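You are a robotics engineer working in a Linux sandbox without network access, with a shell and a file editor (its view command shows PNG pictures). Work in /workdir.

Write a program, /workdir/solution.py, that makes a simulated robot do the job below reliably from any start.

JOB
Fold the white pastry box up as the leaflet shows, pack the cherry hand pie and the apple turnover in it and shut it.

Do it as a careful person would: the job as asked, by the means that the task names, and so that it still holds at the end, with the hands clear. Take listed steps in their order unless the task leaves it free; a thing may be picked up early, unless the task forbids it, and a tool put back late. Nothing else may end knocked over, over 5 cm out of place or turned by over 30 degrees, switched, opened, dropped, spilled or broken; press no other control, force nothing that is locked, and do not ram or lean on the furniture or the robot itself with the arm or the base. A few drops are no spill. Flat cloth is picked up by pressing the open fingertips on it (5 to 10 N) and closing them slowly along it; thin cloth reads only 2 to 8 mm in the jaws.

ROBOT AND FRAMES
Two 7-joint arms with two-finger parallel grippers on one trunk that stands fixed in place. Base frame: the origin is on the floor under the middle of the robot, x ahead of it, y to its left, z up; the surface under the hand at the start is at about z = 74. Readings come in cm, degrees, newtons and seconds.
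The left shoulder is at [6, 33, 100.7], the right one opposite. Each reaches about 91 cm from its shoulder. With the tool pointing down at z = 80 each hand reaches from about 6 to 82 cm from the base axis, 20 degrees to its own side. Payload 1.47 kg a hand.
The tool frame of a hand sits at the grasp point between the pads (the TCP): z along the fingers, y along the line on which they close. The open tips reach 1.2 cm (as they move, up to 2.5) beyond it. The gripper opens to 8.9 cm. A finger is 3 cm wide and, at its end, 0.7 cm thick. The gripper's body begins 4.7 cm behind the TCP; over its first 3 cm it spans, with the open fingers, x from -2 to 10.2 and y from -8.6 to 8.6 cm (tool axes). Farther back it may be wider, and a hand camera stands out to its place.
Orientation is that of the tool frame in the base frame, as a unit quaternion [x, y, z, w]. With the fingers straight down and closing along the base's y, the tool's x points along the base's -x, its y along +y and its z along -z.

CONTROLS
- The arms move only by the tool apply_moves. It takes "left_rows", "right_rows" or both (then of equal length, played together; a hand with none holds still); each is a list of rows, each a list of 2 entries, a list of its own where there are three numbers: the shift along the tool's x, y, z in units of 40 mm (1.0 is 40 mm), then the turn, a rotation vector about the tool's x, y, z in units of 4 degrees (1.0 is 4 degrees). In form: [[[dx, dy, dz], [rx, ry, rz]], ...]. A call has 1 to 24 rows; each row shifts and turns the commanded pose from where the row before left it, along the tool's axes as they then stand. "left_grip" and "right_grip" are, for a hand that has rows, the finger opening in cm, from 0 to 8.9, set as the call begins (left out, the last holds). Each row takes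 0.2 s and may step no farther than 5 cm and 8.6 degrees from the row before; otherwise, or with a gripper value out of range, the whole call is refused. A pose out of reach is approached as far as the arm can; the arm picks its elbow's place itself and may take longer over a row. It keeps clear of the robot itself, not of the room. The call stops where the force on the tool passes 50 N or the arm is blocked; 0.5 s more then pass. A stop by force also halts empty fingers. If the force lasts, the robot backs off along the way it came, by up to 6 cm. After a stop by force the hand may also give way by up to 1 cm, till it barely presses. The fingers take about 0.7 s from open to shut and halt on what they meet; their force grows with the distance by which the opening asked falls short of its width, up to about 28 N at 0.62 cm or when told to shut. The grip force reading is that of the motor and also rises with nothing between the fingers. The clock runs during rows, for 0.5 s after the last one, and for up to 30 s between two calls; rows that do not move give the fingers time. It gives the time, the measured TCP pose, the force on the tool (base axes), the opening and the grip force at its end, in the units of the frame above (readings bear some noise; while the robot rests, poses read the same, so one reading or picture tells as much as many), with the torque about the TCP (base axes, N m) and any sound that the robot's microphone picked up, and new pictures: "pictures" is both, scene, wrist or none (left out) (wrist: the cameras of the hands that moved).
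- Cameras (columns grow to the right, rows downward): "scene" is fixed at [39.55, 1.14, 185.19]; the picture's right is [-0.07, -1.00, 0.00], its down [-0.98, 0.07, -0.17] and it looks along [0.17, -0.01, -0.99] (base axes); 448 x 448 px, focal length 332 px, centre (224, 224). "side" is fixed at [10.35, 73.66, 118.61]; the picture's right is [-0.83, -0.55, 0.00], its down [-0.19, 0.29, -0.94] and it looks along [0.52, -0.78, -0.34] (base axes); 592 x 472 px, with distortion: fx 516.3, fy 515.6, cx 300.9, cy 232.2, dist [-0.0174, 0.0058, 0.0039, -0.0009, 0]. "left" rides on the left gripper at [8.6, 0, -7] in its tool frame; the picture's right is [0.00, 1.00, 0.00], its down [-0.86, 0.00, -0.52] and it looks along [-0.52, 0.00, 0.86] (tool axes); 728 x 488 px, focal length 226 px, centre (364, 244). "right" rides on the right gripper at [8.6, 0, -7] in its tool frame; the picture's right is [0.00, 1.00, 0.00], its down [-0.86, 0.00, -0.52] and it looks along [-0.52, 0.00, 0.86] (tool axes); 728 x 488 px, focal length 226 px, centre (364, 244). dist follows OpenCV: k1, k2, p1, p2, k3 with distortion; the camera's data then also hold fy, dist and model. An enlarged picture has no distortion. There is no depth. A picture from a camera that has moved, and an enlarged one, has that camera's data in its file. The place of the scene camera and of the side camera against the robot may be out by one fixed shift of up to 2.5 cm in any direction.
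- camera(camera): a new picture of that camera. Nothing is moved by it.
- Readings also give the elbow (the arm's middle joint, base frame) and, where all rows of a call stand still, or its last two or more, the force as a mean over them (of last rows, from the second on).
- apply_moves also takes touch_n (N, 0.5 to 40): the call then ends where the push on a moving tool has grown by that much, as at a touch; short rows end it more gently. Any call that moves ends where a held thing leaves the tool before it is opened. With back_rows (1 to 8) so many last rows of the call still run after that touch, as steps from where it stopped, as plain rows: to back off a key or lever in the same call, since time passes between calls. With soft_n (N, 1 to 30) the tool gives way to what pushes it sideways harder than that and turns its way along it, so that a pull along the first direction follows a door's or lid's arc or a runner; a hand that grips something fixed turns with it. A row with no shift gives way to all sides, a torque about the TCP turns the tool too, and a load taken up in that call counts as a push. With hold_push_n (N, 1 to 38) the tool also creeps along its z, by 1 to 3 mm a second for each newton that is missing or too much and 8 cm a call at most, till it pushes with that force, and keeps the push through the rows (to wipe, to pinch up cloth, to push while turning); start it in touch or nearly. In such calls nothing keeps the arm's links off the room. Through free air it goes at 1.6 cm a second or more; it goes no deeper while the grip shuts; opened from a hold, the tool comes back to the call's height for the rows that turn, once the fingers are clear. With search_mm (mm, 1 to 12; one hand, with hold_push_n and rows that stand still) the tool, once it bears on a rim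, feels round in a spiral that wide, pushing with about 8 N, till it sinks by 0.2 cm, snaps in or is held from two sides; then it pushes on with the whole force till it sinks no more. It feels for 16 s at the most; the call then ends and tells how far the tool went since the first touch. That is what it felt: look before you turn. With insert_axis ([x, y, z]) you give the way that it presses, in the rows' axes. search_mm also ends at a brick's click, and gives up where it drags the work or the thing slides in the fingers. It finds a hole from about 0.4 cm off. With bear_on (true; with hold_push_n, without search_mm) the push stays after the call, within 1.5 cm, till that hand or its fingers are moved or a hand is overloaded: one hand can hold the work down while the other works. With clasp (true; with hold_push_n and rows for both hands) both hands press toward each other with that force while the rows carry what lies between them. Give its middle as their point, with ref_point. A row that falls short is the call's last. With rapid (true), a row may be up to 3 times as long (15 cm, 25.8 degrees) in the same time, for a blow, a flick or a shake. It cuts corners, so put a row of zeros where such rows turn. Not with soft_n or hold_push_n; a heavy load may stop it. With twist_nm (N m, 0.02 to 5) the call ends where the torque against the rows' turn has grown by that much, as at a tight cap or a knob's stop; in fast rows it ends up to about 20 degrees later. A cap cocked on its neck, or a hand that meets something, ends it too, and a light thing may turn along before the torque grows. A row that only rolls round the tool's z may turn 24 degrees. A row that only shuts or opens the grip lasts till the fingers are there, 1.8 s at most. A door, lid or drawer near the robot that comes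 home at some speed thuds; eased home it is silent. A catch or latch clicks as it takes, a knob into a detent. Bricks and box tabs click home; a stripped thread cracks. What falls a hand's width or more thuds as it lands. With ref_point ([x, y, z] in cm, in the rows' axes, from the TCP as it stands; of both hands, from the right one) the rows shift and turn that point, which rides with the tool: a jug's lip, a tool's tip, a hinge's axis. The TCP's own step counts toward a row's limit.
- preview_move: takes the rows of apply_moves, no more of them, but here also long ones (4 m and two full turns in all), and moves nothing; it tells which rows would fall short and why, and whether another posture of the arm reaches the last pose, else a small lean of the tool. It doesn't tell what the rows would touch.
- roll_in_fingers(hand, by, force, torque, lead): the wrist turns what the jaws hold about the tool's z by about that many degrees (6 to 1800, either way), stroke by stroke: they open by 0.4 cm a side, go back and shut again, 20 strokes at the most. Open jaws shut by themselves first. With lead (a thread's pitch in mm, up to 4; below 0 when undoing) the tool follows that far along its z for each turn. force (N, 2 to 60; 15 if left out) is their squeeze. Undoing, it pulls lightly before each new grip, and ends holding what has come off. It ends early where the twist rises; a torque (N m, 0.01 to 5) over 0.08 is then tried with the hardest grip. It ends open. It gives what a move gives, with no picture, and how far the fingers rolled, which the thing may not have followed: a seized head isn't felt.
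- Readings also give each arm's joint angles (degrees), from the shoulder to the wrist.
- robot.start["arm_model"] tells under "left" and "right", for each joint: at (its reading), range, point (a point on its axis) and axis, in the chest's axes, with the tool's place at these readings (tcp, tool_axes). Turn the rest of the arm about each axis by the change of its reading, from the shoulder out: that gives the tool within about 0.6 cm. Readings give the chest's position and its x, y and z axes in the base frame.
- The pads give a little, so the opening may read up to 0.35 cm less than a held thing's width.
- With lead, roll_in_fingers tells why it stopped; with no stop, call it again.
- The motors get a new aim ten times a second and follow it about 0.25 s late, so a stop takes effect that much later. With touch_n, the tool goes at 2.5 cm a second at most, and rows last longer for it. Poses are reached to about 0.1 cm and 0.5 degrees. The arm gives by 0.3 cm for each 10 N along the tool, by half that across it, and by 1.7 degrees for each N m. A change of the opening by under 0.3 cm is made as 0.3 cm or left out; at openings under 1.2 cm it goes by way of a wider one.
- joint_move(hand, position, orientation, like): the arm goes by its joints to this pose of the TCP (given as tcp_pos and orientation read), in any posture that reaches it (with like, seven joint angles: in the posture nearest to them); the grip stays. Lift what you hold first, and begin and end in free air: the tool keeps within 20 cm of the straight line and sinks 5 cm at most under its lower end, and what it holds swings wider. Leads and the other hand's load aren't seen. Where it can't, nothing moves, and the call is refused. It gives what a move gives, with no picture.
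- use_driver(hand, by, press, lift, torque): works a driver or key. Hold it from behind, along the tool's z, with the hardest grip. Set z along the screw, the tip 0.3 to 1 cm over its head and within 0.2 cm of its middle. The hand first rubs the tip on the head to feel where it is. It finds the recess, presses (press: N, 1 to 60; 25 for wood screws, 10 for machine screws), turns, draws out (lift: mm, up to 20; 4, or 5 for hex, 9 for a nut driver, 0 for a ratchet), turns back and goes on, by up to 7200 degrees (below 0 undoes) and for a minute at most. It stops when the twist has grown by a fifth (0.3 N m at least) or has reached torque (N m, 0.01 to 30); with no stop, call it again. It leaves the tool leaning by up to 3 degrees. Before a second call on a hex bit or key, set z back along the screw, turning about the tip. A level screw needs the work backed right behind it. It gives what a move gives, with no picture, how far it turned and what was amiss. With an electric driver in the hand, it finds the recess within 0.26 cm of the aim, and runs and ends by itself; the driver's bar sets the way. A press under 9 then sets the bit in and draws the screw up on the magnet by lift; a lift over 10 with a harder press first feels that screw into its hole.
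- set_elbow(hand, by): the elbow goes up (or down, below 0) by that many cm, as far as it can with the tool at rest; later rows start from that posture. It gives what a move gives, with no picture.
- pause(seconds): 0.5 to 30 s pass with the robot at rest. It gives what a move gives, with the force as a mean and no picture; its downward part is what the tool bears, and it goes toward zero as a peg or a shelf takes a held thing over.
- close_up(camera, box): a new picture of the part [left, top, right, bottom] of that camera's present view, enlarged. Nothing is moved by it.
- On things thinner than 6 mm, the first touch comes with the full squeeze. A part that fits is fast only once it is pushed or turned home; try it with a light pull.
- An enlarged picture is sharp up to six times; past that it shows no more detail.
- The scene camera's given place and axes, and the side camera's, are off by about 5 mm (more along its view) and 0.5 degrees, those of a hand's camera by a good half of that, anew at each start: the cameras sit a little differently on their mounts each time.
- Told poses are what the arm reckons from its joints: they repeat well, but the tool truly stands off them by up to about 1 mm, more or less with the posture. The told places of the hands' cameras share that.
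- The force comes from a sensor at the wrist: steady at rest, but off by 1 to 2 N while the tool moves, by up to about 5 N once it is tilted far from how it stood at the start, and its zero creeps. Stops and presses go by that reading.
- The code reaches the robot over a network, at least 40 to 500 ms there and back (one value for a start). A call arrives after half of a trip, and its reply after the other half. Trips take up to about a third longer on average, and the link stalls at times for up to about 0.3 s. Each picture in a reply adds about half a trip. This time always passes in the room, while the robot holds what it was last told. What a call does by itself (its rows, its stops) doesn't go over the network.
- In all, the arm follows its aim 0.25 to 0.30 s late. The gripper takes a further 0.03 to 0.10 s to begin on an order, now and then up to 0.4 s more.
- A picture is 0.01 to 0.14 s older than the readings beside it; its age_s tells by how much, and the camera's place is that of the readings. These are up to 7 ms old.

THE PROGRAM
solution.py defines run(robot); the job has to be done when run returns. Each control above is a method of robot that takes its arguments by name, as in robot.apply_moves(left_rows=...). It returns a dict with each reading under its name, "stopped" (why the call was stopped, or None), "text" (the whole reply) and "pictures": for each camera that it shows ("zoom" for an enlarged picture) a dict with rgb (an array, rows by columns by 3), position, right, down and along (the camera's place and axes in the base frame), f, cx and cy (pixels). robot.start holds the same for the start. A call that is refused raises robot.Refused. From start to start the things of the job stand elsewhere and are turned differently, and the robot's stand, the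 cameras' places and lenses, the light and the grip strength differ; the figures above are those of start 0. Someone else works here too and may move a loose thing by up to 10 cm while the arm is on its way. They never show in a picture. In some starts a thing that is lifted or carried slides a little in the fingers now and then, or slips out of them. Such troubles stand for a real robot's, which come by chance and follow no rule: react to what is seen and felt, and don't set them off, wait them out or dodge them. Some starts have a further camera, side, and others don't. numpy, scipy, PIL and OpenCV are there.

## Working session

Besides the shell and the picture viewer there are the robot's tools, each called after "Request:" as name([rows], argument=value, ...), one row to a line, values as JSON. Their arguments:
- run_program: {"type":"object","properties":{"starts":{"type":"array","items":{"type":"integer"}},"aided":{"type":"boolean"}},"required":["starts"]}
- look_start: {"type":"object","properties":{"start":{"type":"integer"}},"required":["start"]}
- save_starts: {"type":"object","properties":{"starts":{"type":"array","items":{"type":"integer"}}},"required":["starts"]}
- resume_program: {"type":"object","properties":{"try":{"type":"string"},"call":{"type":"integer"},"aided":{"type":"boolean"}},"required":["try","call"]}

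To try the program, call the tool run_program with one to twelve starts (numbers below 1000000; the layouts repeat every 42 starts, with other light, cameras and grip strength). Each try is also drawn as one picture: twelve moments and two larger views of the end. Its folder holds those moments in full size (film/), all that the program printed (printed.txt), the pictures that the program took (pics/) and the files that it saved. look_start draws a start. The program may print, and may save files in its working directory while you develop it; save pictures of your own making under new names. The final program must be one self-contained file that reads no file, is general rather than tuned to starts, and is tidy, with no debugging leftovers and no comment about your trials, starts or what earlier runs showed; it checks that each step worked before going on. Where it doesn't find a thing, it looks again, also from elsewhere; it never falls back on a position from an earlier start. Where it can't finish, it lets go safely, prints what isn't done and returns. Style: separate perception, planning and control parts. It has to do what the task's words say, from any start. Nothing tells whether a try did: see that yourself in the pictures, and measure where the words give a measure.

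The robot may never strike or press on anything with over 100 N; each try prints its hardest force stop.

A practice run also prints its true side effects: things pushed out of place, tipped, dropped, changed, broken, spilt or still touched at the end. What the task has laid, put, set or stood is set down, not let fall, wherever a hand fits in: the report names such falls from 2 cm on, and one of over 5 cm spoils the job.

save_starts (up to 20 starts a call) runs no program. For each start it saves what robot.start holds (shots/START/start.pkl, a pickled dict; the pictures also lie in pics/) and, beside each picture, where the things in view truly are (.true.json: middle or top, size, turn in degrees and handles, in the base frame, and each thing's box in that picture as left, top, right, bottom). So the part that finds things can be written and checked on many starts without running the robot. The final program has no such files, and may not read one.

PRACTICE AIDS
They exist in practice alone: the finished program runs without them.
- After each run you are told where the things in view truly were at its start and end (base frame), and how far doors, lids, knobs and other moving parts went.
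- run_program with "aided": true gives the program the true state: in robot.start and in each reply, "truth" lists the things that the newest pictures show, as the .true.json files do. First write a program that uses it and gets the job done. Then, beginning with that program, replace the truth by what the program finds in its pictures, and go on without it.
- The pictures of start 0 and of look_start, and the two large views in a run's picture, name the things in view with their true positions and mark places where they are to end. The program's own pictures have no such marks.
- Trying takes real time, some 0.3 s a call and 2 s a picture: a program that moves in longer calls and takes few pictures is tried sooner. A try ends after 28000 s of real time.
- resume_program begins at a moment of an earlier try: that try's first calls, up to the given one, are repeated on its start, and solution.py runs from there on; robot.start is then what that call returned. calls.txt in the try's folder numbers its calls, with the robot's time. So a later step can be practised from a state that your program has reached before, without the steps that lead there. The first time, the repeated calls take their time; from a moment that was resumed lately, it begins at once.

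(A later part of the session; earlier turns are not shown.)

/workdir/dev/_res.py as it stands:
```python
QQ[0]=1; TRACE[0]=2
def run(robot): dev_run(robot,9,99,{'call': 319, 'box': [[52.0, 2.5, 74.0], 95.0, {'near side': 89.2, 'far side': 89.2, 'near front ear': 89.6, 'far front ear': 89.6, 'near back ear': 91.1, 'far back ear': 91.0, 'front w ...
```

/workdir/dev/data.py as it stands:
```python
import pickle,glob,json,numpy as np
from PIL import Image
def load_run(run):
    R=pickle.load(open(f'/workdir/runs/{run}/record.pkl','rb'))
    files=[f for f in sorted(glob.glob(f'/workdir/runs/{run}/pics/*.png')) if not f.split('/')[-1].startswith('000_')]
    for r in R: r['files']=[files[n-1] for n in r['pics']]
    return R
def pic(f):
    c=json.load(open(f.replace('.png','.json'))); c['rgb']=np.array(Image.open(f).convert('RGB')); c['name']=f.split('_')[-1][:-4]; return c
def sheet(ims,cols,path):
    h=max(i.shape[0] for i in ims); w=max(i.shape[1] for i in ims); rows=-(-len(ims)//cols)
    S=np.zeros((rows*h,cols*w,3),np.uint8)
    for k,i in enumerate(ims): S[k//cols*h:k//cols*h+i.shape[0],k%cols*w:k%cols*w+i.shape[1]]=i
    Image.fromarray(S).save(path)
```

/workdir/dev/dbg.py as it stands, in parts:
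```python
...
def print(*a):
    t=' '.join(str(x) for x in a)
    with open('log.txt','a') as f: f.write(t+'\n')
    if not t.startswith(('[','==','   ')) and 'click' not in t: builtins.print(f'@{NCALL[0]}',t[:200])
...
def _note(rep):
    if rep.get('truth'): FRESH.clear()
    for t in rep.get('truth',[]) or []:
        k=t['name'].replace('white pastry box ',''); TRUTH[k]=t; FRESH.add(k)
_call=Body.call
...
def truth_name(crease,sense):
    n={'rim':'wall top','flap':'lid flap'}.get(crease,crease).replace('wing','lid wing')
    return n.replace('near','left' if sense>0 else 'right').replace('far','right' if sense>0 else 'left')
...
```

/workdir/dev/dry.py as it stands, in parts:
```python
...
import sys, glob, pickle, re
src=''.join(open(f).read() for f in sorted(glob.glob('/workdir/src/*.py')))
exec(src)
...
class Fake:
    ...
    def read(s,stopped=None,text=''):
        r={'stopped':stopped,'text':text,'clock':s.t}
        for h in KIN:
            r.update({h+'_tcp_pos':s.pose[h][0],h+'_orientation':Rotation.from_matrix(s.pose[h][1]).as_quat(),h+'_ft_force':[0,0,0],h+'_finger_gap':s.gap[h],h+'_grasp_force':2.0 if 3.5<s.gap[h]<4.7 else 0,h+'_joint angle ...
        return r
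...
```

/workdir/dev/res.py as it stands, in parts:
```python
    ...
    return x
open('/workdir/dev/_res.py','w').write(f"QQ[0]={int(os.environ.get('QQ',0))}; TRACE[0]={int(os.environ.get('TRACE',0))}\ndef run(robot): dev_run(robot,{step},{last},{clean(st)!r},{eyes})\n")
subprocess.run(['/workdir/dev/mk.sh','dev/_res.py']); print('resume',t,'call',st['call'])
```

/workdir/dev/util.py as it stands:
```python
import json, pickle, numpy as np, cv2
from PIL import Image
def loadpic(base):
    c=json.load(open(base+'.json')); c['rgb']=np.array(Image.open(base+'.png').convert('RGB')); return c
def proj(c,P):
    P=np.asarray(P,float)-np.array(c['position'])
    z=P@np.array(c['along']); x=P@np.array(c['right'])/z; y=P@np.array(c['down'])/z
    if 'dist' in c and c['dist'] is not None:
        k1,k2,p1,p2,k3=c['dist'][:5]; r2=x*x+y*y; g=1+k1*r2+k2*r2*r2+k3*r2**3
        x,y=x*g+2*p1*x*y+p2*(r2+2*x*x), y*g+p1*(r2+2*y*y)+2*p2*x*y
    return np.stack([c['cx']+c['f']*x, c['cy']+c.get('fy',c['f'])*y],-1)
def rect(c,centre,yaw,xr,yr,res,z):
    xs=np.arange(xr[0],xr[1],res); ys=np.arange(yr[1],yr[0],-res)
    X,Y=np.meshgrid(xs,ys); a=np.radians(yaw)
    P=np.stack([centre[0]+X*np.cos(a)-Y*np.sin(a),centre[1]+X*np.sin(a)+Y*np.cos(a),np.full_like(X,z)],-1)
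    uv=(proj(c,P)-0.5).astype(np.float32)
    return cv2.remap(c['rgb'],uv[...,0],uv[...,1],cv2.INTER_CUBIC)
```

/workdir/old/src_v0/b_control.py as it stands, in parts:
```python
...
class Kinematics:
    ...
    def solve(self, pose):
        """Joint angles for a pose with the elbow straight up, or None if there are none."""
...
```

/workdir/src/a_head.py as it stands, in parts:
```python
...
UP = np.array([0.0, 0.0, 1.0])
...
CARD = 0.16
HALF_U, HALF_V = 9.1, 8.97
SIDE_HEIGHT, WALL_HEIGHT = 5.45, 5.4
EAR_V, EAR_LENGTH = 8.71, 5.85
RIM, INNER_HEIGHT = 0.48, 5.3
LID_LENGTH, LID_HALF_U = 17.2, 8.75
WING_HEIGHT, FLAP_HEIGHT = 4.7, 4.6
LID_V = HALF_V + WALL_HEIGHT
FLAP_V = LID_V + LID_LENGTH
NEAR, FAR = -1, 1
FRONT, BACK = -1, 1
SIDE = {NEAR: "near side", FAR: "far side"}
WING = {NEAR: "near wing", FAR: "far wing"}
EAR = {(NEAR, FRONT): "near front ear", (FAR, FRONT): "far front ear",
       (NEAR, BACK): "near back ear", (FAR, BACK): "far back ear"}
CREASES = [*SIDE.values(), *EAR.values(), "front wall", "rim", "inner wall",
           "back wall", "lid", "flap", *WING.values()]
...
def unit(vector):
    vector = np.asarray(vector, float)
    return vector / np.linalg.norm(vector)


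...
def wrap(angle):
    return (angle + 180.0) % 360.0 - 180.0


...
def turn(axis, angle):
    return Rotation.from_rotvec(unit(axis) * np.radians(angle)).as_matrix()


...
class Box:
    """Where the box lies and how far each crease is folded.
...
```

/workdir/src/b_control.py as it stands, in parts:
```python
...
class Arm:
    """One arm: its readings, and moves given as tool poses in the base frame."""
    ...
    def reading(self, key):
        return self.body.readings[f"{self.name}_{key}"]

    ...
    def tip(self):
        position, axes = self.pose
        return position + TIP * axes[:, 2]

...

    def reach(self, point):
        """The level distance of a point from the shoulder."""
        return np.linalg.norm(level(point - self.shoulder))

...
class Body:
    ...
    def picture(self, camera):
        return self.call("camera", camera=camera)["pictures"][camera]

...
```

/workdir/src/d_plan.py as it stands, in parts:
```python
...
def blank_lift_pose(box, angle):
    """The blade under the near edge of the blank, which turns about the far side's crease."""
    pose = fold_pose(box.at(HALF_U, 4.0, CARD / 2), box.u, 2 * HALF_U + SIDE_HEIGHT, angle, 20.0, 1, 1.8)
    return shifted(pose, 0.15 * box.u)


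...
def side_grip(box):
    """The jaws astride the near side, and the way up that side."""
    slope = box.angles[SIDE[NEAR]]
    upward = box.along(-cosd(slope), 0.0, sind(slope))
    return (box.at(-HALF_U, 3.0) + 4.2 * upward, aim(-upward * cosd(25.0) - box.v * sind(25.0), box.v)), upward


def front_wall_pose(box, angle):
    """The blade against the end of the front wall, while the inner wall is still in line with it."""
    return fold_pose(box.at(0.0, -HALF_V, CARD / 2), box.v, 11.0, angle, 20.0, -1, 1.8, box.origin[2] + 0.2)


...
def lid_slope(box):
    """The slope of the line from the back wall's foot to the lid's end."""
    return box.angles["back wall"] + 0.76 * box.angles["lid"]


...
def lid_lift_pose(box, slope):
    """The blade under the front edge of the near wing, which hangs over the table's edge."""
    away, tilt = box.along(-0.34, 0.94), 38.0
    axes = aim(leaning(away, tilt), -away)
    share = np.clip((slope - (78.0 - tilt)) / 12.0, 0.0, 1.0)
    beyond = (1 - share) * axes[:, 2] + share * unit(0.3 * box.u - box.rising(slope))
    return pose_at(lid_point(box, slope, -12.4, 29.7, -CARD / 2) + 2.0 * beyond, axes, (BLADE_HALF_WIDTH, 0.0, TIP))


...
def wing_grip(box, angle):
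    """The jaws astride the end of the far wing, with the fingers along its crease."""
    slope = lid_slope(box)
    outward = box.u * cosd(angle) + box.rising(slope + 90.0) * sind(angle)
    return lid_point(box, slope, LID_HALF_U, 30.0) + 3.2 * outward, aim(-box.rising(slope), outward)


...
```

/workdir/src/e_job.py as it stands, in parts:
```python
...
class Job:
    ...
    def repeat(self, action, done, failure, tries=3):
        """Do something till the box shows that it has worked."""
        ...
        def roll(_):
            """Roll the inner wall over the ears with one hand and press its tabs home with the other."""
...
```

View /workdir/pics/scenes20.png

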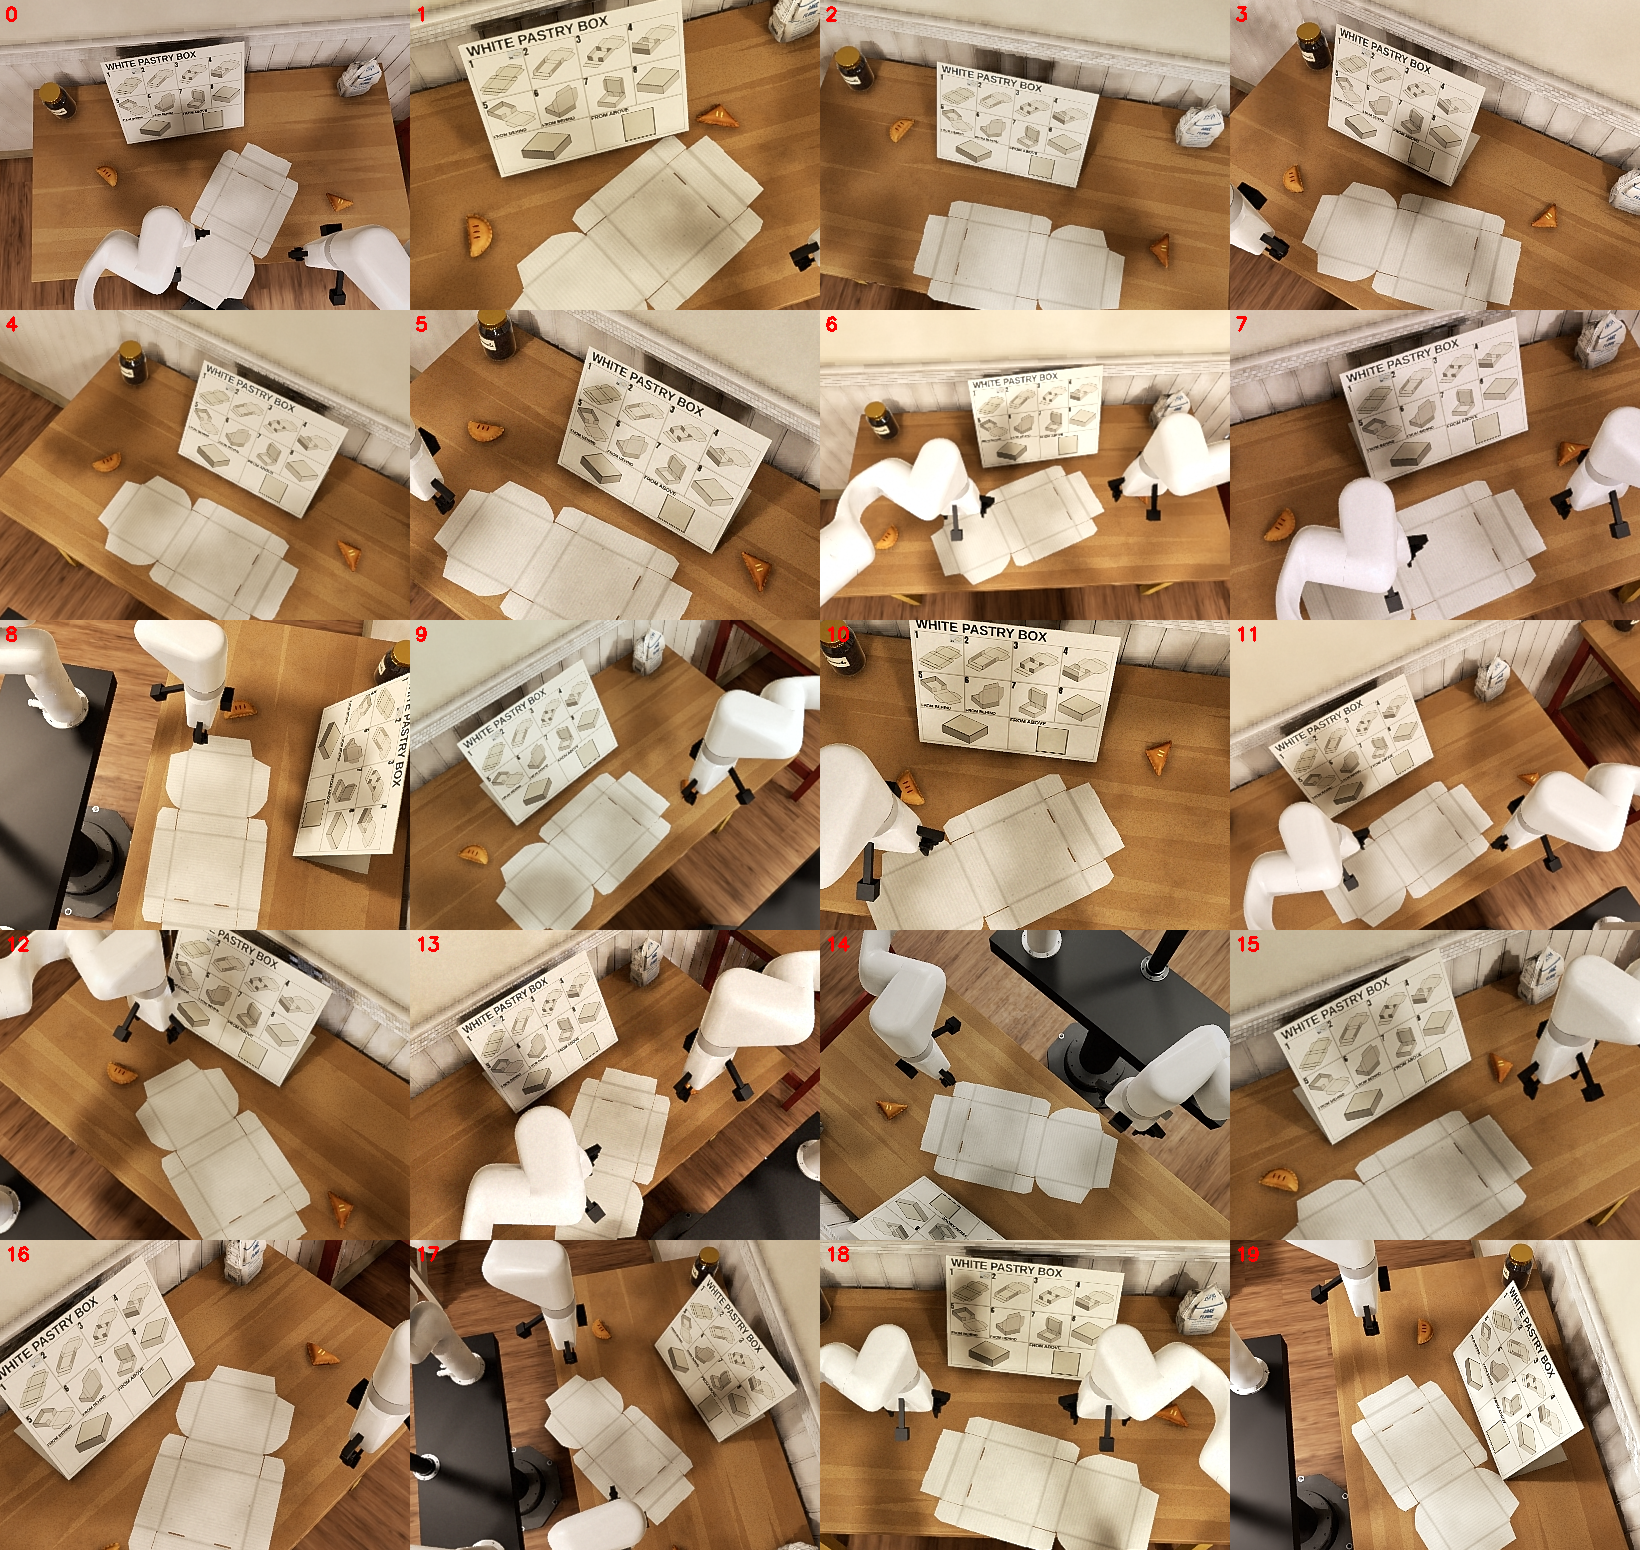

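```bash
cd /workdir; cat > src/c1_model.py <<'E'
# ======================================================================
# Perception: the card model
# ======================================================================

Panel = namedtuple("Panel", "parent hinge outward outline")
Edges = namedtuple("Edges", "panel point tangent inward pixel normal free")


def mirrored(half):
    """A whole outline from its half with u > 0."""
    return [*half, *((-u, v) for u, v in reversed(half))]


def cut_blank():
    """The panels as they lie in the flat blank, each after the one that it hangs on."""
    panels = {}

    def add(name, parent, outward, hinge, outline):
        outline = np.array([(u, v, 0.0) for u, v in outline])
        if np.cross(outline[1] - outline[0], outline[2] - outline[1])[2] < 0.0:
            outline = outline[::-1]
        outward = np.array([*outward, 0.0])
        panels[name] = Panel(parent, hinge * outward, outward, outline)

    top, rim, inner = HALF_U + SIDE_HEIGHT, HALF_V + WALL_HEIGHT, HALF_V + WALL_HEIGHT + RIM
    add("base", None, (0, 0), 0.0, mirrored([(HALF_U, -HALF_V), (HALF_U, HALF_V)]))
    for side in (NEAR, FAR):
        add(SIDE[side], "base", (side, 0), HALF_U,
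            [(side * u, v) for u, v in ((HALF_U, -EAR_V), (top, -EAR_V), (top, EAR_V), (HALF_U, EAR_V))])
        for end in (FRONT, BACK):
            add(EAR[side, end], SIDE[side], (0, end), EAR_V, [(side * u, end * v) for u, v in EAR_OUTLINE])
    add("front wall", "base", (0, -1), HALF_V, mirrored([(HALF_U, -HALF_V), (HALF_U, -rim)]))
    add("rim", "front wall", (0, -1), rim, mirrored([(HALF_U, -rim), (HALF_U, -inner)]))
    add("inner wall", "rim", (0, -1), inner, mirrored([(8.65, -inner), (8.65, -inner - INNER_HEIGHT)]))
    add("back wall", "base", (0, 1), HALF_V, mirrored([(HALF_U, HALF_V), (HALF_U, LID_V)]))
    add("lid", "back wall", (0, 1), LID_V, mirrored([(LID_HALF_U, LID_V), (LID_HALF_U, FLAP_V)]))
    add("flap", "lid", (0, 1), FLAP_V, mirrored([(8.3, FLAP_V), (7.15, FLAP_V + FLAP_HEIGHT)]))
    for side in (NEAR, FAR):
        add(WING[side], "lid", (side, 0), LID_HALF_U,
            [(side * (LID_HALF_U + depth), LID_V + distance) for depth, distance in WING_OUTLINE])
    return panels


EAR_OUTLINE = [(9.2, 8.71), (14.55, 8.71), (14.55, 13.0), (13.0, 14.55), (9.2, 14.55)]
WING_OUTLINE = [(0.0, 0.45), (1.0, 0.75), (1.7, 1.1), (2.8, 2.2), (3.7, 3.6), (4.7, 5.5), (4.7, 14.9), (0.0, 16.6)]
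PANELS = cut_blank()
E
cat > dev/pl.py <<'E'
"""load the sources for offline work"""
import sys,glob; sys.path.insert(0,'/workdir/dev')
from data import *
exec(''.join(open(f).read() for f in sorted(glob.glob('/workdir/src/*.py'))))
np.set_printoptions(precision=2, suppress=True, linewidth=200)
SHORT={'near side':'NS','far side':'FS','near front ear':'NFE','far front ear':'FFE','near back ear':'NBE','far back ear':'FBE','front wall':'FW','rim':'WT','inner wall':'IW','back wall':'BW','lid':'LID','flap':'FL','near wing':'NW','far wing':'FWG'}
def truth_name(crease,sense):
    n={'rim':'wall top','flap':'lid flap'}.get(crease,crease).replace('wing','lid wing')
    return n.replace('near','left' if sense>0 else 'right').replace('far','right' if sense>0 else 'left')
def true_box(T):
    t=T['white pastry box']; b=Box([*t['centre'][:2],74.0],t['yaw']+90)
    for c in CREASES:
        k=truth_name(c,b.sense)
        if k in T and 'now' in T[k]: b.angles[c]=T[k]['now']
    return b
E
python3 - <<'E'
exec(open('/workdir/dev/pl.py').read())
from util import proj
R=load_run('041_start7'); print(R[1]['truth']['white pastry box'], R[1]['truth']['lid flap'])
ims=[]
for r in R[1:5]:
    c=pic(r['files'][0]); b=true_box(r['truth'])
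    res=0.04; vs=np.arange(-22,38,res); us=np.arange(16,-16,-res); V,U=np.meshgrid(vs,us)
    P=b.origin+np.stack([U,V,np.full_like(U,0.16)],-1)@b.axes.T
    uv=(proj(c,P)-0.5).astype(np.float32); im=cv2.remap(c['rgb'],uv[...,0],uv[...,1],cv2.INTER_CUBIC)
    for p in PANELS.values():
        cv2.polylines(im,[np.round(np.stack([(p.outline[:,1]+22)/res,(16-p.outline[:,0])/res],1)).astype(np.int32)],True,(0,0,255),1)
    ims.append(im)
sheet(ims[:2],1,'pics/rect1.png')
E
```

```text
{'name': 'white pastry box', 'centre': [51.2, 2.9, 74.1], 'size': [18.2, 17.9, 0.2], 'yaw': 6.0, 'tilt': 0, 'foot_top_z': [74.0, 74.2]} {'name': 'white pastry box lid flap', 'centre': [47.9, 36.6, 74.1], 'handles': [[47.7, 38.2, 74.1]], 'moves': 'turns', 'axis': [1.0, 0.1, 0.0], 'pivot': [48.1, 34.3, 74.1], 'now': 0.0, 'shut_open': [90.0, 0.0]}
```

View /workdir/pics/rect1.png

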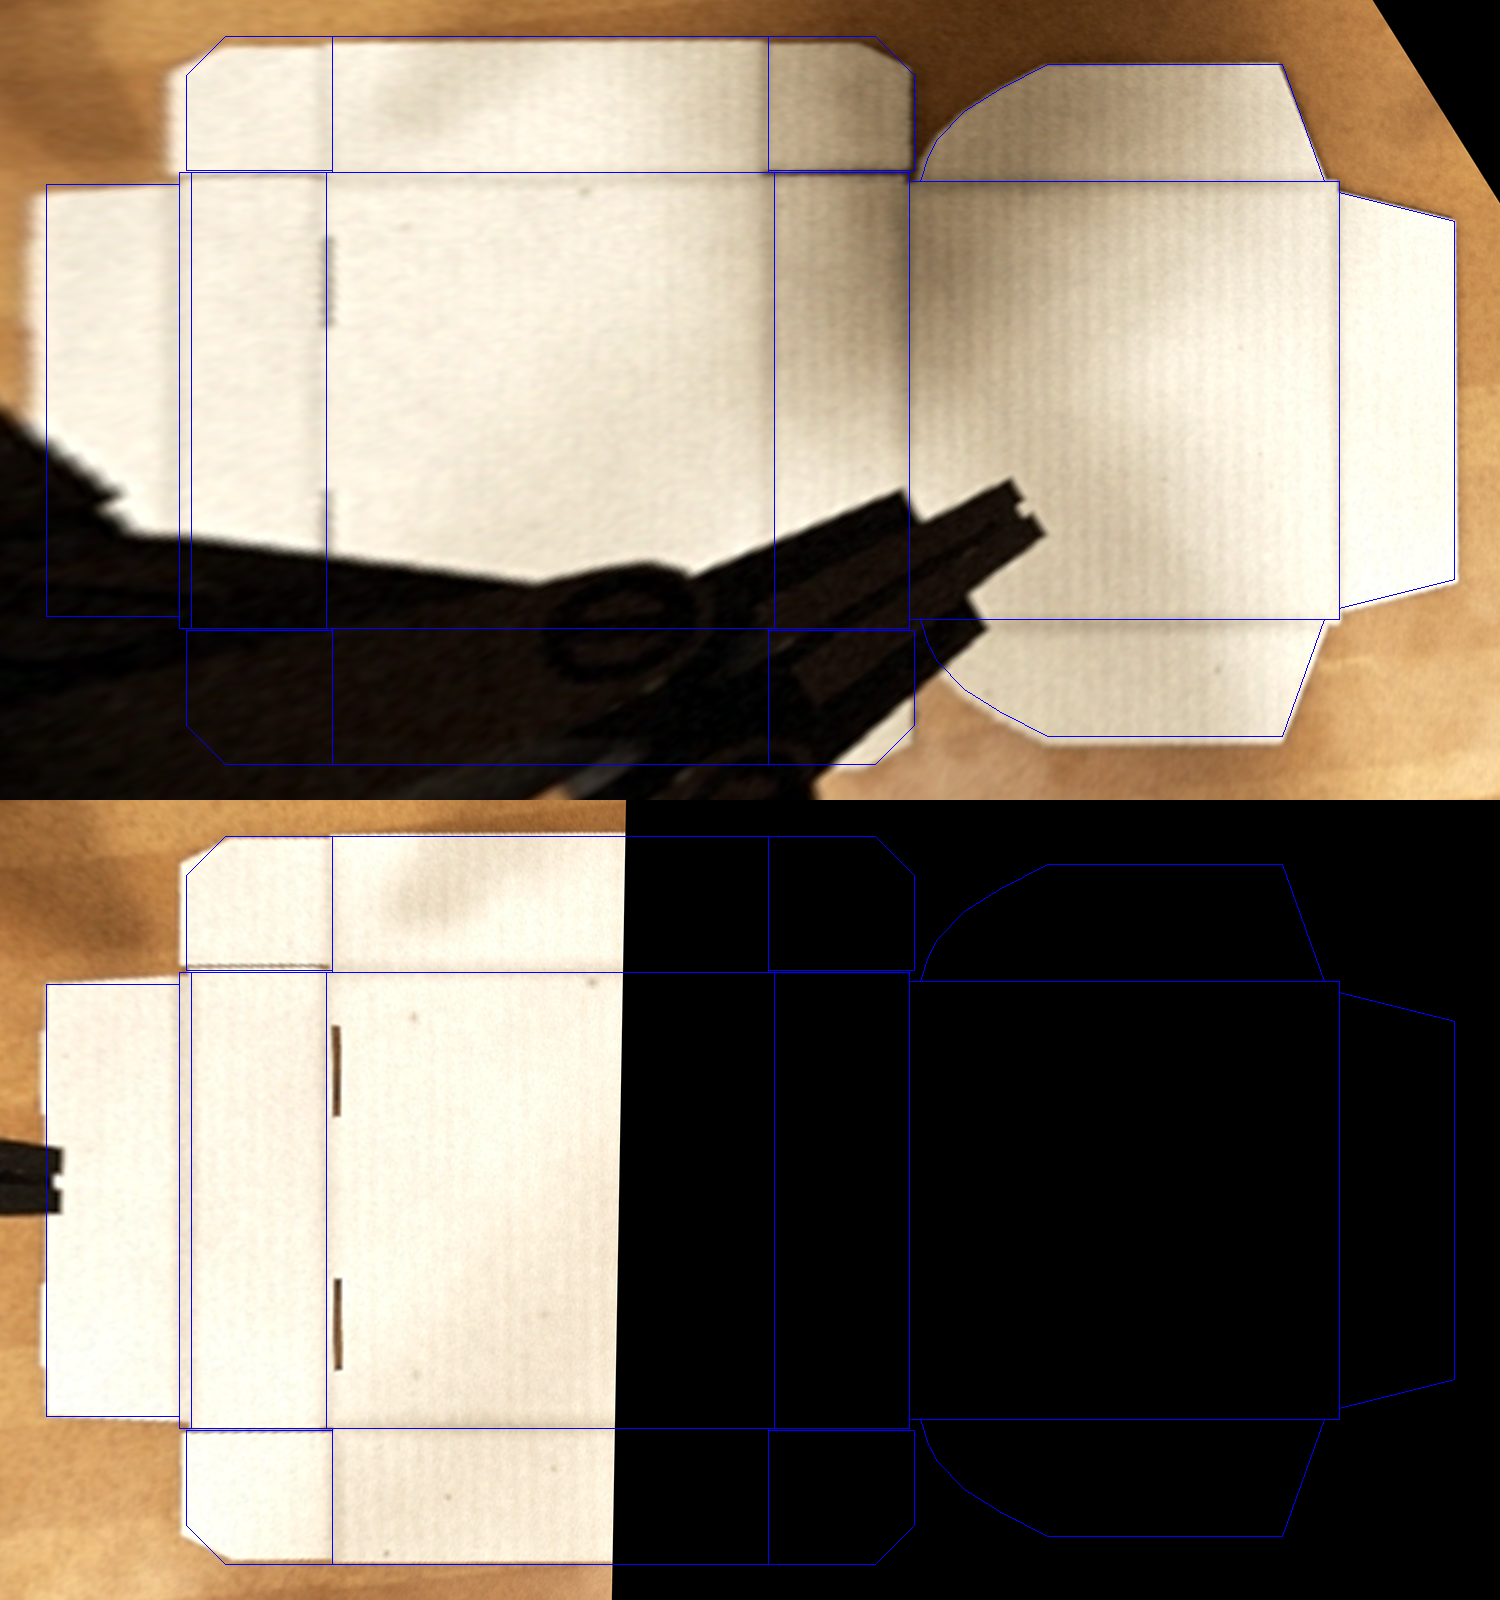

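```bash
cd /workdir; cat > src/c1_model.py <<'E'
# ======================================================================
# Perception
# ======================================================================

Panel = namedtuple("Panel", "parent hinge outward outline")
Marks = namedtuple("Marks", "panel point along inward crease")
Edges = namedtuple("Edges", "mark point along pixel normal skyline")

EAR_OUTLINE = [(9.25, EAR_V), (14.5, EAR_V), (14.5, 12.7), (13.45, 14.6), (9.25, 14.6)]
WING_OUTLINE = [(0.0, 0.45), (1.0, 0.75), (1.7, 1.1), (2.8, 2.2), (3.7, 3.6), (4.7, 5.5), (4.7, 14.9), (0.0, 16.6)]
MARK_SPACING = 0.45


def mirrored(half):
    """A whole outline from its half with u > 0."""
    return [*half, *((-u, v) for u, v in reversed(half))]


def cut_blank():
    """The panels as they lie in the flat blank, each after the one that it hangs on."""
    panels = {}

    def add(name, parent, outward, hinge, outline):
        outline = np.array([(u, v, 0.0) for u, v in outline])
        if np.cross(outline[1] - outline[0], outline[2] - outline[1])[2] < 0.0:
            outline = outline[::-1]
        outward = np.array([*outward, 0.0])
        panels[name] = Panel(parent, hinge * outward, outward, outline)

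    top, rim, inner = HALF_U + SIDE_HEIGHT, HALF_V + WALL_HEIGHT, HALF_V + WALL_HEIGHT + RIM
    add("base", None, (0, 0), 0.0, mirrored([(HALF_U, -HALF_V), (HALF_U, HALF_V)]))
    for side in (NEAR, FAR):
        add(SIDE[side], "base", (side, 0), HALF_U,
            [(side * u, v) for u, v in ((HALF_U, -EAR_V), (top, -EAR_V), (top, EAR_V), (HALF_U, EAR_V))])
        for end in (FRONT, BACK):
            add(EAR[side, end], SIDE[side], (0, end), EAR_V, [(side * u, end * v) for u, v in EAR_OUTLINE])
    add("front wall", "base", (0, -1), HALF_V, mirrored([(HALF_U, -HALF_V), (HALF_U, -rim)]))
    add("rim", "front wall", (0, -1), rim, mirrored([(8.95, -rim), (8.95, -inner)]))
    add("inner wall", "rim", (0, -1), inner, mirrored([(8.9, -inner), (8.65, -inner - INNER_HEIGHT)]))
    add("back wall", "base", (0, 1), HALF_V, mirrored([(HALF_U, HALF_V), (HALF_U, LID_V)]))
    add("lid", "back wall", (0, 1), LID_V, mirrored([(LID_HALF_U, LID_V), (LID_HALF_U, FLAP_V)]))
    add("flap", "lid", (0, 1), FLAP_V, mirrored([(8.3, FLAP_V), (7.15, FLAP_V + FLAP_HEIGHT)]))
    for side in (NEAR, FAR):
        add(WING[side], "lid", (side, 0), LID_HALF_U,
            [(side * (LID_HALF_U + depth), LID_V + distance) for depth, distance in WING_OUTLINE])
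    return [panels[name] for name in ("base", *CREASES)]


PANELS = cut_blank()
PARENTS = [None, *(("base", *CREASES).index(panel.parent) for panel in PANELS[1:])]


def mark_edges():
    """Points along the panels' edges, each with the panel whose crease it lies on (0 for a cut edge)."""
    marks = []
    for index, panel in enumerate(PANELS):
        hinged = [other for other in range(1, len(PANELS)) if index in (other, PARENTS[other])]
        for start, end in zip(panel.outline, np.roll(panel.outline, -1, axis=0)):
            along, count = unit(end - start), int(np.linalg.norm(end - start) / MARK_SPACING)
            crease = [other for other in hinged
                      if np.allclose((np.array([start, end]) - PANELS[other].hinge) @ PANELS[other].outward, 0.0)]
            marks += [(index, start + (step + 0.5) / count * (end - start), along, np.cross(UP, along), sum(crease))
                      for step in range(count)]
    return Marks(*map(np.array, zip(*marks)))


def lineage():
    """For each panel, the creases that move it."""
    moves = np.zeros((len(PANELS), len(PANELS)), bool)
    for index in range(1, len(PANELS)):
        moves[index] = moves[PARENTS[index]]
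        moves[index, index] = True
    return moves[:, 1:]


MARKS = mark_edges()
MOVED_BY = lineage()


class Card:
    """The panels of a box, placed in the room."""

    def __init__(self, box):
        self.box = box
        self.folds = np.array([0.0, *(box.angles[crease] for crease in CREASES)])
        axes, origins = [box.axes], [box.at(0.0, 0.0, CARD / 2)]
        for panel, parent, angle in zip(PANELS[1:], PARENTS[1:], self.folds[1:]):
            fold = turn(np.cross(panel.outward, UP), angle)
            axes.append(axes[parent] @ fold)
            origins.append(origins[parent] + axes[parent] @ (panel.hinge - fold @ panel.hinge))
        self.axes, self.origins = np.array(axes), np.array(origins)

    def place(self, index, points):
        return self.origins[index] + points @ self.axes[index].T

    def hides(self, eye, points):
        """Which of some points lie behind a panel."""
        hidden = np.zeros(len(points), bool)
        for panel, axes, origin in zip(PANELS, self.axes, self.origins):
            start, ends = (eye - origin) @ axes, (points - origin) @ axes
            behind = np.flatnonzero(ends[:, 2] * np.sign(start[2]) < -0.02)
            hits = start + (ends[behind] - start) * (start[2] / (start[2] - ends[behind, 2]))[:, None]
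            inward = np.cross(UP, np.roll(panel.outline, -1, axis=0) - panel.outline)
            hidden[behind] |= (hits @ inward.T > (panel.outline * inward).sum(axis=1)).all(axis=1)
        return hidden

    def cover(self, view):
        """The pixels that the card covers."""
        mask = np.zeros(view.hidden.shape, np.uint8)
        for index, panel in enumerate(PANELS):
            pixels, depth = view.project(self.place(index, panel.outline))
            if depth.min() > 1.0:
                cv2.fillConvexPoly(mask, np.round(16.0 * pixels).astype(np.int32), 1, shift=4)
        return mask

    def edges(self, view):
        """The marks that show in a view; those on the skyline have no card beyond them."""
        axes = self.axes[MARKS.panel]
        point, along, inward = (np.einsum("nij,nj->ni", axes, flat) for flat in MARKS[1:4])
        point = point + self.origins[MARKS.panel]
        fold = self.folds[MARKS.crease]
        face = np.sign(((view.eye - point) * axes[:, :, 2]).sum(axis=1))
        mitre = np.tan(np.radians(np.clip(fold, -100.0, 100.0)) / 2)
        point = point + CARD / 2 * face[:, None] * (axes[:, :, 2] + mitre[:, None] * inward)
        pixel, depth = view.project(point)
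        tangent = view.project(point + 0.05 * along)[0] - pixel
        normal = tangent[:, ::-1] * (1.0, -1.0) / (np.linalg.norm(tangent, axis=1, keepdims=True) + 1e-9)
        normal *= np.sign(((pixel - view.project(point + 0.05 * inward)[0]) * normal).sum(axis=1, keepdims=True))
        cover = self.cover(view)
        shown = ((depth > 3.0) & ~view.lookup(view.hidden, pixel, True) & ~self.hides(view.eye, point)
                 & ((MARKS.crease == 0) | (np.abs(fold) > 25.0)) & (view.lookup(cover, pixel - 2.5 * normal, 0) > 0))
        skyline = view.lookup(cover, pixel + 3.0 * normal, 0) == 0
        return Edges(np.flatnonzero(shown), *(column[shown] for column in (point, along, pixel, normal, skyline)))

    def motions(self, edges):
        """How the marks move with the box's x, y and heading and with each crease, per cm or degree."""
        points = edges.point
        motions = np.zeros((len(points), 3 + len(CREASES), 3))
        motions[:, 0, 0] = motions[:, 1, 1] = 1.0
        motions[:, 2] = np.radians(np.cross(UP, points - self.box.origin))
        for index, panel in enumerate(PANELS[1:], 1):
            axis = self.box.sense * self.axes[index] @ np.cross(panel.outward, UP)
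            motions[:, 2 + index] = np.radians(np.cross(axis, points - self.place(index, panel.hinge)))
        motions[:, 3:] *= MOVED_BY[MARKS.panel[edges.mark], :, None]
        return motions


class View:
    """A picture with its camera.  `mount` is how that camera sits off its told place (cm and degrees)."""

    def __init__(self, camera, picture, robot_parts, table, mount):
        self.camera, self.f = camera, picture["f"]
        self.middle = np.array([picture["cx"], picture["cy"]]) - 0.5
        self.told = (np.array(picture["position"], float),
                     Rotation.from_matrix(np.array([picture[key] for key in ("right", "down", "along")]).T).as_matrix())
        self.remount(mount)
        self.rgb = cv2.GaussianBlur(picture["rgb"].astype(np.float32), (0, 0), 0.6)
        rows, columns = np.indices(self.rgb.shape[:2])
        rays = np.dstack([(np.dstack([columns, rows]) - self.middle) / self.f, np.ones(rows.shape)]) @ self.axes.T
        rays /= np.linalg.norm(rays, axis=2, keepdims=True)
        self.hidden = np.zeros(rows.shape, bool)
        for centre, radius in robot_parts:
            distance = np.linalg.norm(centre - self.eye)
            if distance > 1.3 * radius:
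                self.hidden |= rays @ (centre - self.eye) > np.sqrt(distance ** 2 - radius ** 2)
        ground = self.eye + rays * ((table - self.eye[2]) / np.minimum(rays[..., 2:], -0.01))
        on_table = (np.abs(ground[..., :2] - (58.0, 0.0)) < (22.0, 52.0)).all(axis=2) & ~self.hidden
        red, blue = self.rgb[..., 0], self.rgb[..., 2]
        wood = np.percentile((blue / (red + 1.0))[on_table | ~on_table.any()], 25.0)
        # The blue that is left when the wood's share is taken off: high on card, and nil on wood in any light.
        self.white = blue - wood * red
        self.bright = red + 25.0
        self.shade = np.log(self.rgb.mean(axis=2) + 10.0)

    def remount(self, mount):
        position, axes = self.told
        self.eye = position + axes @ mount[:3]
        self.axes = axes @ Rotation.from_rotvec(np.radians(mount[3:])).as_matrix()

    def project(self, points):
        local = (points - self.eye) @ self.axes
        return self.middle + self.f * local[..., :2] / np.maximum(local[..., 2:], 0.1), local[..., 2]

    @staticmethod
    def lookup(image, pixels, outside):
        index = np.round(pixels).astype(int)
        within = np.clip(index, 0, np.array(image.shape[::-1]) - 1)
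        return np.where((within == index).all(axis=-1), image[within[..., 1], within[..., 0]], outside)

    def card_map(self, blur):
        """From -1 on wood to 1 on card, and 0 where the robot is in the way."""
        card = np.clip((self.white / self.bright - 0.17) / 0.08, -1.0, 1.0)
        return cv2.GaussianBlur(np.where(self.hidden, 0.0, card).astype(np.float32), (0, 0), blur)

    def match(self, edges, radius):
        """Search across each edge for its like in the picture.  Gives the offsets and strengths of the finds."""
        offsets = np.arange(-radius - 2.5, radius + 2.6, 0.5)
        across = (edges.pixel[:, None] + offsets[:, None] * edges.normal[:, None]).astype(np.float32)
        beside = (edges.normal[:, None, ::-1] * (1.0, -1.0)).astype(np.float32)
        white, bright, shade = (sum(cv2.remap(image, across + step * beside, None, cv2.INTER_LINEAR,
                                              borderMode=cv2.BORDER_REPLICATE) for step in (-1, 0, 1)) / 3.0
                                for image in (self.white, self.bright, self.shade))

        def at(profile, offset):
            first = 5 + int(2 * offset)
            return profile[:, first:first + len(offsets) - 10]

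        pale = white / bright
        on_card = np.clip((at(pale, -2.5) - 0.05) / 0.08, 0.0, 1.0)
        off_card = np.clip((0.42 - at(pale, 2.5)) / 0.15, 0.0, 1.0)
        outer = (at(white, -1.0) - at(white, 1.0)) / at(bright, -2.0) / 0.22 * on_card * off_card
        inner = np.abs(at(shade, -1.0) - at(shade, 1.0)) / 0.22 * on_card
        response = np.where(edges.skyline[:, None], outer, inner)
        offsets, rows = offsets[5:-5], np.arange(len(response))
        peaks = response >= ndimage.maximum_filter1d(response, 3, axis=1)
        best = np.argmax(np.clip(response, 0.0, 1.0) * peaks * (1.0 - 0.5 * (offsets / radius) ** 2), axis=1)
        before, peak, after = (response[rows, np.clip(best + step, 0, len(offsets) - 1)] for step in (-1, 0, 1))
        fine = np.clip(0.25 * (after - before) / (2 * peak - before - after + 1e-6), -0.25, 0.25)
        strength = np.clip(peak, 0.0, 1.0) * (np.abs(offsets[best]) < radius)
        return offsets[best] + fine, np.where(at(pale, -2.5).max(axis=1) < 0.05, -1.0, strength)


def state_of(box):
    return np.array([*box.origin[:2], box.heading, *(box.angles[crease] for crease in CREASES)])


def box_from(state, table):
    return Box((*state[:2], table), state[2], dict(zip(CREASES, state[3:])))


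def judge(box, views):
    """How well the pictures bear a box out: the sum of the evidence, and the share of its skyline that is found."""
    card, evidence, found = Card(box), 0.0, []
    for view in views:
        edges = card.edges(view)
        if len(edges.mark):
            offset, strength = view.match(edges, 3.0)
            support = np.where(strength < 0.0, -0.7, strength * (1.0 - (offset / 3.0) ** 2))
            evidence += np.where(edges.skyline, support - 0.35, 0.6 * (support - 0.2)).sum()
            found += list(support[edges.skyline] > 0.3)
    return evidence, np.sum(found) / max(len(found), 50)


def refine(box, prior, doubt, views, radii, mounts=None):
    """Pull the model's edges onto those in the pictures, keeping near a prior state as far as `doubt` says.

    If `mounts` are given, they are fitted too.
    """
    cameras = list(mounts or ())
    state = np.concatenate([state_of(box), *(mounts[camera] for camera in cameras)])
    stiffness = np.concatenate([doubt, *[MOUNT_DOUBT] * len(cameras)]) ** -2.0
    prior = np.concatenate([prior, np.zeros(6 * len(cameras))])
    size = len(doubt)
    for radius in radii:
        card, rows, offsets, weights = Card(box), [], [], []
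        for view in views:
            edges = card.edges(view)
            if not len(edges.mark):
                continue
            offset, strength = view.match(edges, radius)
            rays = edges.point - view.eye
            depth = rays @ view.axes[:, 2]
            slant = ((edges.pixel - view.middle) * edges.normal).sum(axis=1)
            pull = np.c_[view.f * edges.normal, -slant] @ view.axes.T / depth[:, None]
            row = np.zeros((len(pull), len(state)))
            row[:, :size] = np.einsum("nkj,nj->nk", card.motions(edges), pull)
            if view.camera in cameras:
                first = size + 6 * cameras.index(view.camera)
                row[:, first:first + 6] = -np.c_[pull @ view.axes, np.radians(np.cross(rays, pull)) @ view.axes]
            rows.append(row)
            offsets.append(offset)
            weights.append(np.clip(strength - 0.25, 0.0, None) * np.where(edges.skyline, 1.0, 0.35))
        if not rows:
            break
        rows, offsets, weights = map(np.concatenate, (rows, offsets, weights))
        away, step = prior - state, np.zeros(len(state))
        away[2] = wrap(away[2])
        for scale in radius * np.array([1.0, 0.5, 0.3, 0.3]):
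            robust = weights / (1.0 + ((offsets - rows @ step) / scale) ** 2) ** 2 / max(1.0, radius / 3.0) ** 2
            step = np.linalg.solve(rows.T @ (robust[:, None] * rows) + np.diag(stiffness),
                                   rows.T @ (robust * offsets) + stiffness * away)
        state = state + step
        box = box_from(state[:size], box.origin[2])
        for index, camera in enumerate(cameras):
            mounts[camera] = state[size + 6 * index:size + 6 * index + 6]
        for view in views:
            if view.camera in cameras:
                view.remount(mounts[view.camera])
    return box


MOUNT_DOUBT = np.array([0.3, 0.3, 0.3, 0.3, 0.3, 0.3])


def scan(box, views, spans, steps):
    """Slide and turn a box over a grid (x, y, heading) to where it best covers card and leaves wood free."""
    grid = np.stack(np.meshgrid(*(np.arange(-(span // step), span // step + 1) * step
                                  for span, step in zip(spans[:2], steps[:2]))), axis=-1).reshape(-1, 1, 2)
    spins = np.arange(-(spans[2] // steps[2]), spans[2] // steps[2] + 1) * steps[2]
    card, scores = Card(box), np.zeros((len(spins), len(grid)))
    for view in views:
        points, signs = probes(card, view, 0.8 * steps[0])
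        card_map = view.card_map(0.3 * steps[0] * view.f / np.linalg.norm(box.origin - view.eye))
        for index, spin in enumerate(spins):
            turned = box.origin + (points - box.origin) @ turn(UP, spin).T
            pixels, _ = view.project(turned + np.pad(grid, ((0, 0), (0, 0), (0, 1))))
            scores[index] += view.lookup(card_map, pixels, 0.0) @ signs
    spin, place = np.unravel_index(scores.argmax(), scores.shape)
    return Box(box.origin + (*grid[place, 0], 0.0), box.heading + spins[spin], box.angles)


def probes(card, view, margin):
    """Points a little inside (+1) and outside (-1) of the card's skyline as a camera would see it."""
    marks = slice(None, None, 4)
    axes = card.axes[MARKS.panel[marks]]
    point, inward = (np.einsum("nij,nj->ni", axes, flat[marks]) for flat in (MARKS.point, MARKS.inward))
    point = point + card.origins[MARKS.panel[marks]]
    inside, outside = point + margin * inward, point - margin * inward
    clear = ~card.hides(view.eye, view.eye + 3.0 * (outside - view.eye))
    return np.concatenate([inside[clear], outside[clear]]), np.repeat([1.0, -1.0], clear.sum())


def seek_angle(box, crease, expected, views):
    """The box with one crease at the angle that the pictures bear out best."""
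    lever = {"back wall": 24.0, "lid": 18.0, "front wall": 11.0}.get(crease, 6.0)
    low = -80.0 if crease in EAR.values() else -3.0
    boxes = [box] + [Box(box.origin, box.heading, {**box.angles, crease: angle})
                     for angle in np.arange(low, 112.0, 28.0 / lever)]
    return max(boxes, key=lambda trial: judge(trial, views)[0] - 0.1 * min(abs(trial.angles[crease] - expected), 40.0))
E
sed -i 's/^CREASES = \[\*SIDE.values(), \*EAR.values(), "front wall", "rim", "inner wall",/CREASES = [*SIDE.values(), *EAR.values(), "front wall", "rim", "inner wall",/' src/a_head.py
cat >> dev/pl.py <<'E'
def parts(readings):
    out=[]
    for h,side in (('left',1),('right',-1)):
        b=type('B',(),{'readings':readings})(); out+=Arm(b,h,side).bulk()
    return out
def mkview(f,r,mounts=None):
    c=pic(f); return View(c['name'],c,parts(r['readings']),74.0,(mounts or {}).get(c['name'],np.zeros(6)))
def draw(view,box,crop=(0,330,80,648),z=2,radius=3.0):
    im=cv2.resize(view.rgb.clip(0,255).astype(np.uint8),None,fx=z,fy=z,interpolation=cv2.INTER_CUBIC)
    h=cv2.resize(view.hidden.astype(np.uint8),None,fx=z,fy=z); im[cv2.morphologyEx(h,cv2.MORPH_GRADIENT,np.ones((2,2),np.uint8))>0]=(255,0,255)
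    if box is not None:
        e=Card(box).edges(view)
        if len(e.mark):
            o,s=view.match(e,radius)
            for p,k,st in zip(e.pixel,e.skyline,s):
                col=((0,200,0) if k else (0,0,255)) if st>0.3 else ((255,0,0) if k else (0,220,220))
                cv2.circle(im,tuple(np.round(((p+0.5)*z-0.5)*8).astype(int)),10,col,-1,cv2.LINE_AA,3)
    return np.ascontiguousarray(im[crop[0]*z:crop[1]*z,crop[2]*z:crop[3]*z])
E
python3 - <<'E'
s=open('/workdir/src/b_control.py').read()
s=s.replace('''    def reach(self, point):''','''    def bulk(self):
        """Balls (centre, radius) that cover the hand and the arm."""
        position, axes = self.pose
        jaw = self.gap / 2
        balls = [((0.0, sign * y, z), radius) for sign in (1, -1)
                 for y, z, radius in ((jaw + 0.2, 1.2, 1.9), (jaw + 0.5, -0.8, 2.1), (jaw + 1.2, -3.0, 2.4),
                                      (2.8 + 0.7 * jaw, -6.0, 3.0))]
        balls += [((x, 0.0, z), radius) for x, z, radius in ((4.5, -8.0, 2.5), (8.6, -8.0, 3.3), (0.0, -8.0, 4.6),
                                                              (0.0, -12.0, 5.0), (0.0, -16.0, 5.2), (0.0, -20.0, 6.0))]
        wrist, elbow = position - 25.0 * axes[:, 2], np.array(self.reading("elbow"), float)
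        links = [*np.linspace(wrist, elbow, 8), *np.linspace(elbow, self.shoulder, 6)]
        return [(position + axes @ centre, radius) for centre, radius in balls] + [(point, 8.5) for point in links]

    def reach(self, point):''')
open('/workdir/src/b_control.py','w').write(s)
E
cat > dev/t1.py <<'E'
exec(open('/workdir/dev/pl.py').read())
import time
for s in (0,2,7,9,10,18):
    R=load_run(f'041_start{s}'); V=[r for r in R if r['kind']=='view']
    t=time.time(); views=[mkview(r['files'][0],r) for r in V]; t1=time.time()-t
    b=true_box(V[0]['truth']); b2=true_box(V[-1]['truth']); mounts={'left':np.zeros(6),'right':np.zeros(6)}
    doubt=np.r_[2,2,4,[0.1]*14]; j0=judge(b,views)
    f=refine(b,state_of(b),doubt,views,(12,9,6,4,3,3,2,2),mounts)
    print(s,f't {t1:.1f} {time.time()-t:.1f}','moved',b2.origin-b.origin,'err',state_of(f)[:3]-state_of(b)[:3],mounts['left'],mounts['right'],np.round(j0,2),np.round(judge(f,views),2))
    res=[]
    for v in views:
        e=Card(f).edges(v); o,st=v.match(e,3.0); k=e.skyline&(st>0.5); res.append((k.sum(),round(float(o[k].mean()),2),round(float(o[k].std()),2)))
    print('    ',res)
    pickle.dump(mounts,open(f'runs/041_start{s}/mounts.pkl','wb'))
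    if s==7: sheet([draw(v,f,(0,488,0,728),1) for v in views],2,'pics/cal.png')
E
python3 dev/t1.py
```

```text
0 t 0.4 0.6 moved [0. 0. 0.] err [-0.06  0.13  0.34] [-0.18  0.02 -0.31  0.11  0.01 -0.2 ] [-0.07 -0.21 -0.26  0.23 -0.09 -0.21] [146.79   0.55] [665.17   0.88]
     [(np.int64(160), -0.03, 0.42), (np.int64(143), 0.22, 0.85), (np.int64(52), -0.39, 0.49), (np.int64(214), -0.38, 0.78), (np.int64(175), 0.0, 0.46), (np.int64(274), 0.0, 0.49)]
2 t 0.4 0.6 moved [0. 0. 0.] err [-0.03  0.16 -0.16] [ 0.33  0.05  0.01 -0.2  -0.4   0.34] [-0.2  -0.14  0.36  0.19 -0.15 -0.1 ] [457.1    0.72] [931.79   0.97]
     [(np.int64(258), -0.17, 0.65), (np.int64(146), -0.16, 0.43), (np.int64(132), -0.02, 0.46), (np.int64(209), 0.02, 0.42), (np.int64(200), -0.02, 0.49), (np.int64(309), -0.02, 0.52)]
7 t 0.4 0.6 moved [0. 0. 0.] err [-0.12  0.01 -0.28] [ 0.01 -0.11  0.18  0.03  0.16 -0.06] [-0.45 -0.27 -0.11 -0.18  0.4   0.09] [473.55   0.85] [896.32   1.  ]
     [(np.int64(230), -0.02, 0.46), (np.int64(141), -0.14, 0.4), (np.int64(151), -0.17, 0.58), (np.int64(241), 0.14, 0.79), (np.int64(256), 0.04, 0.51), (np.int64(225), 0.01, 0.48)]
9 t 0.4 0.6 moved [0. 0. 0.] err [0.01 0.18 0.11] [ 0.22  0.27  0.37 -0.04  0.26 -0.22] [-0.05 -0.    0.33 -0.32  0.43 -0.07] [223.79   0.57] [948.59   0.99]
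     [(np.int64(231), -0.11, 0.45), (np.int64(148), 0.29, 0.8), (np.int64(146), -0.14, 0.5), (np.int64(249), 0.11, 0.72), (np.int64(322), 0.03, 0.5), (np.int64(195), 0.15, 0.66)]
10 t 0.4 0.6 moved [0. 0. 0.] err [ 0.01 -0.16 -0.37] [-0.11  0.05  0.07 -0.18 -0.45  0.12] [-0.31 -0.31  0.02 -0.14 -0.13  0.22] [92.04  0.44] [939.55   0.98]
     [(np.int64(262), -0.12, 0.58), (np.int64(143), -0.01, 0.54), (np.int64(149), -0.08, 0.42), (np.int64(198), 0.05, 0.66), (np.int64(202), -0.12, 0.37), (np.int64(340), -0.0, 0.48)]
18 t 0.4 0.6 moved [0. 0. 0.] err [-0.03  0.05  0.36] [ 0.21 -0.05  0.21  0.02 -0.11  0.1 ] [ 0.11  0.19 -0.61  0.28  0.02 -0.01] [301.46   0.62] [877.05   0.94]
     [(np.int64(235), 0.17, 0.9), (np.int64(129), -0.13, 0.43), (np.int64(137), -0.06, 0.42), (np.int64(292), -0.05, 0.59), (np.int64(208), -0.12, 0.54), (np.int64(187), 0.03, 0.35)]
```

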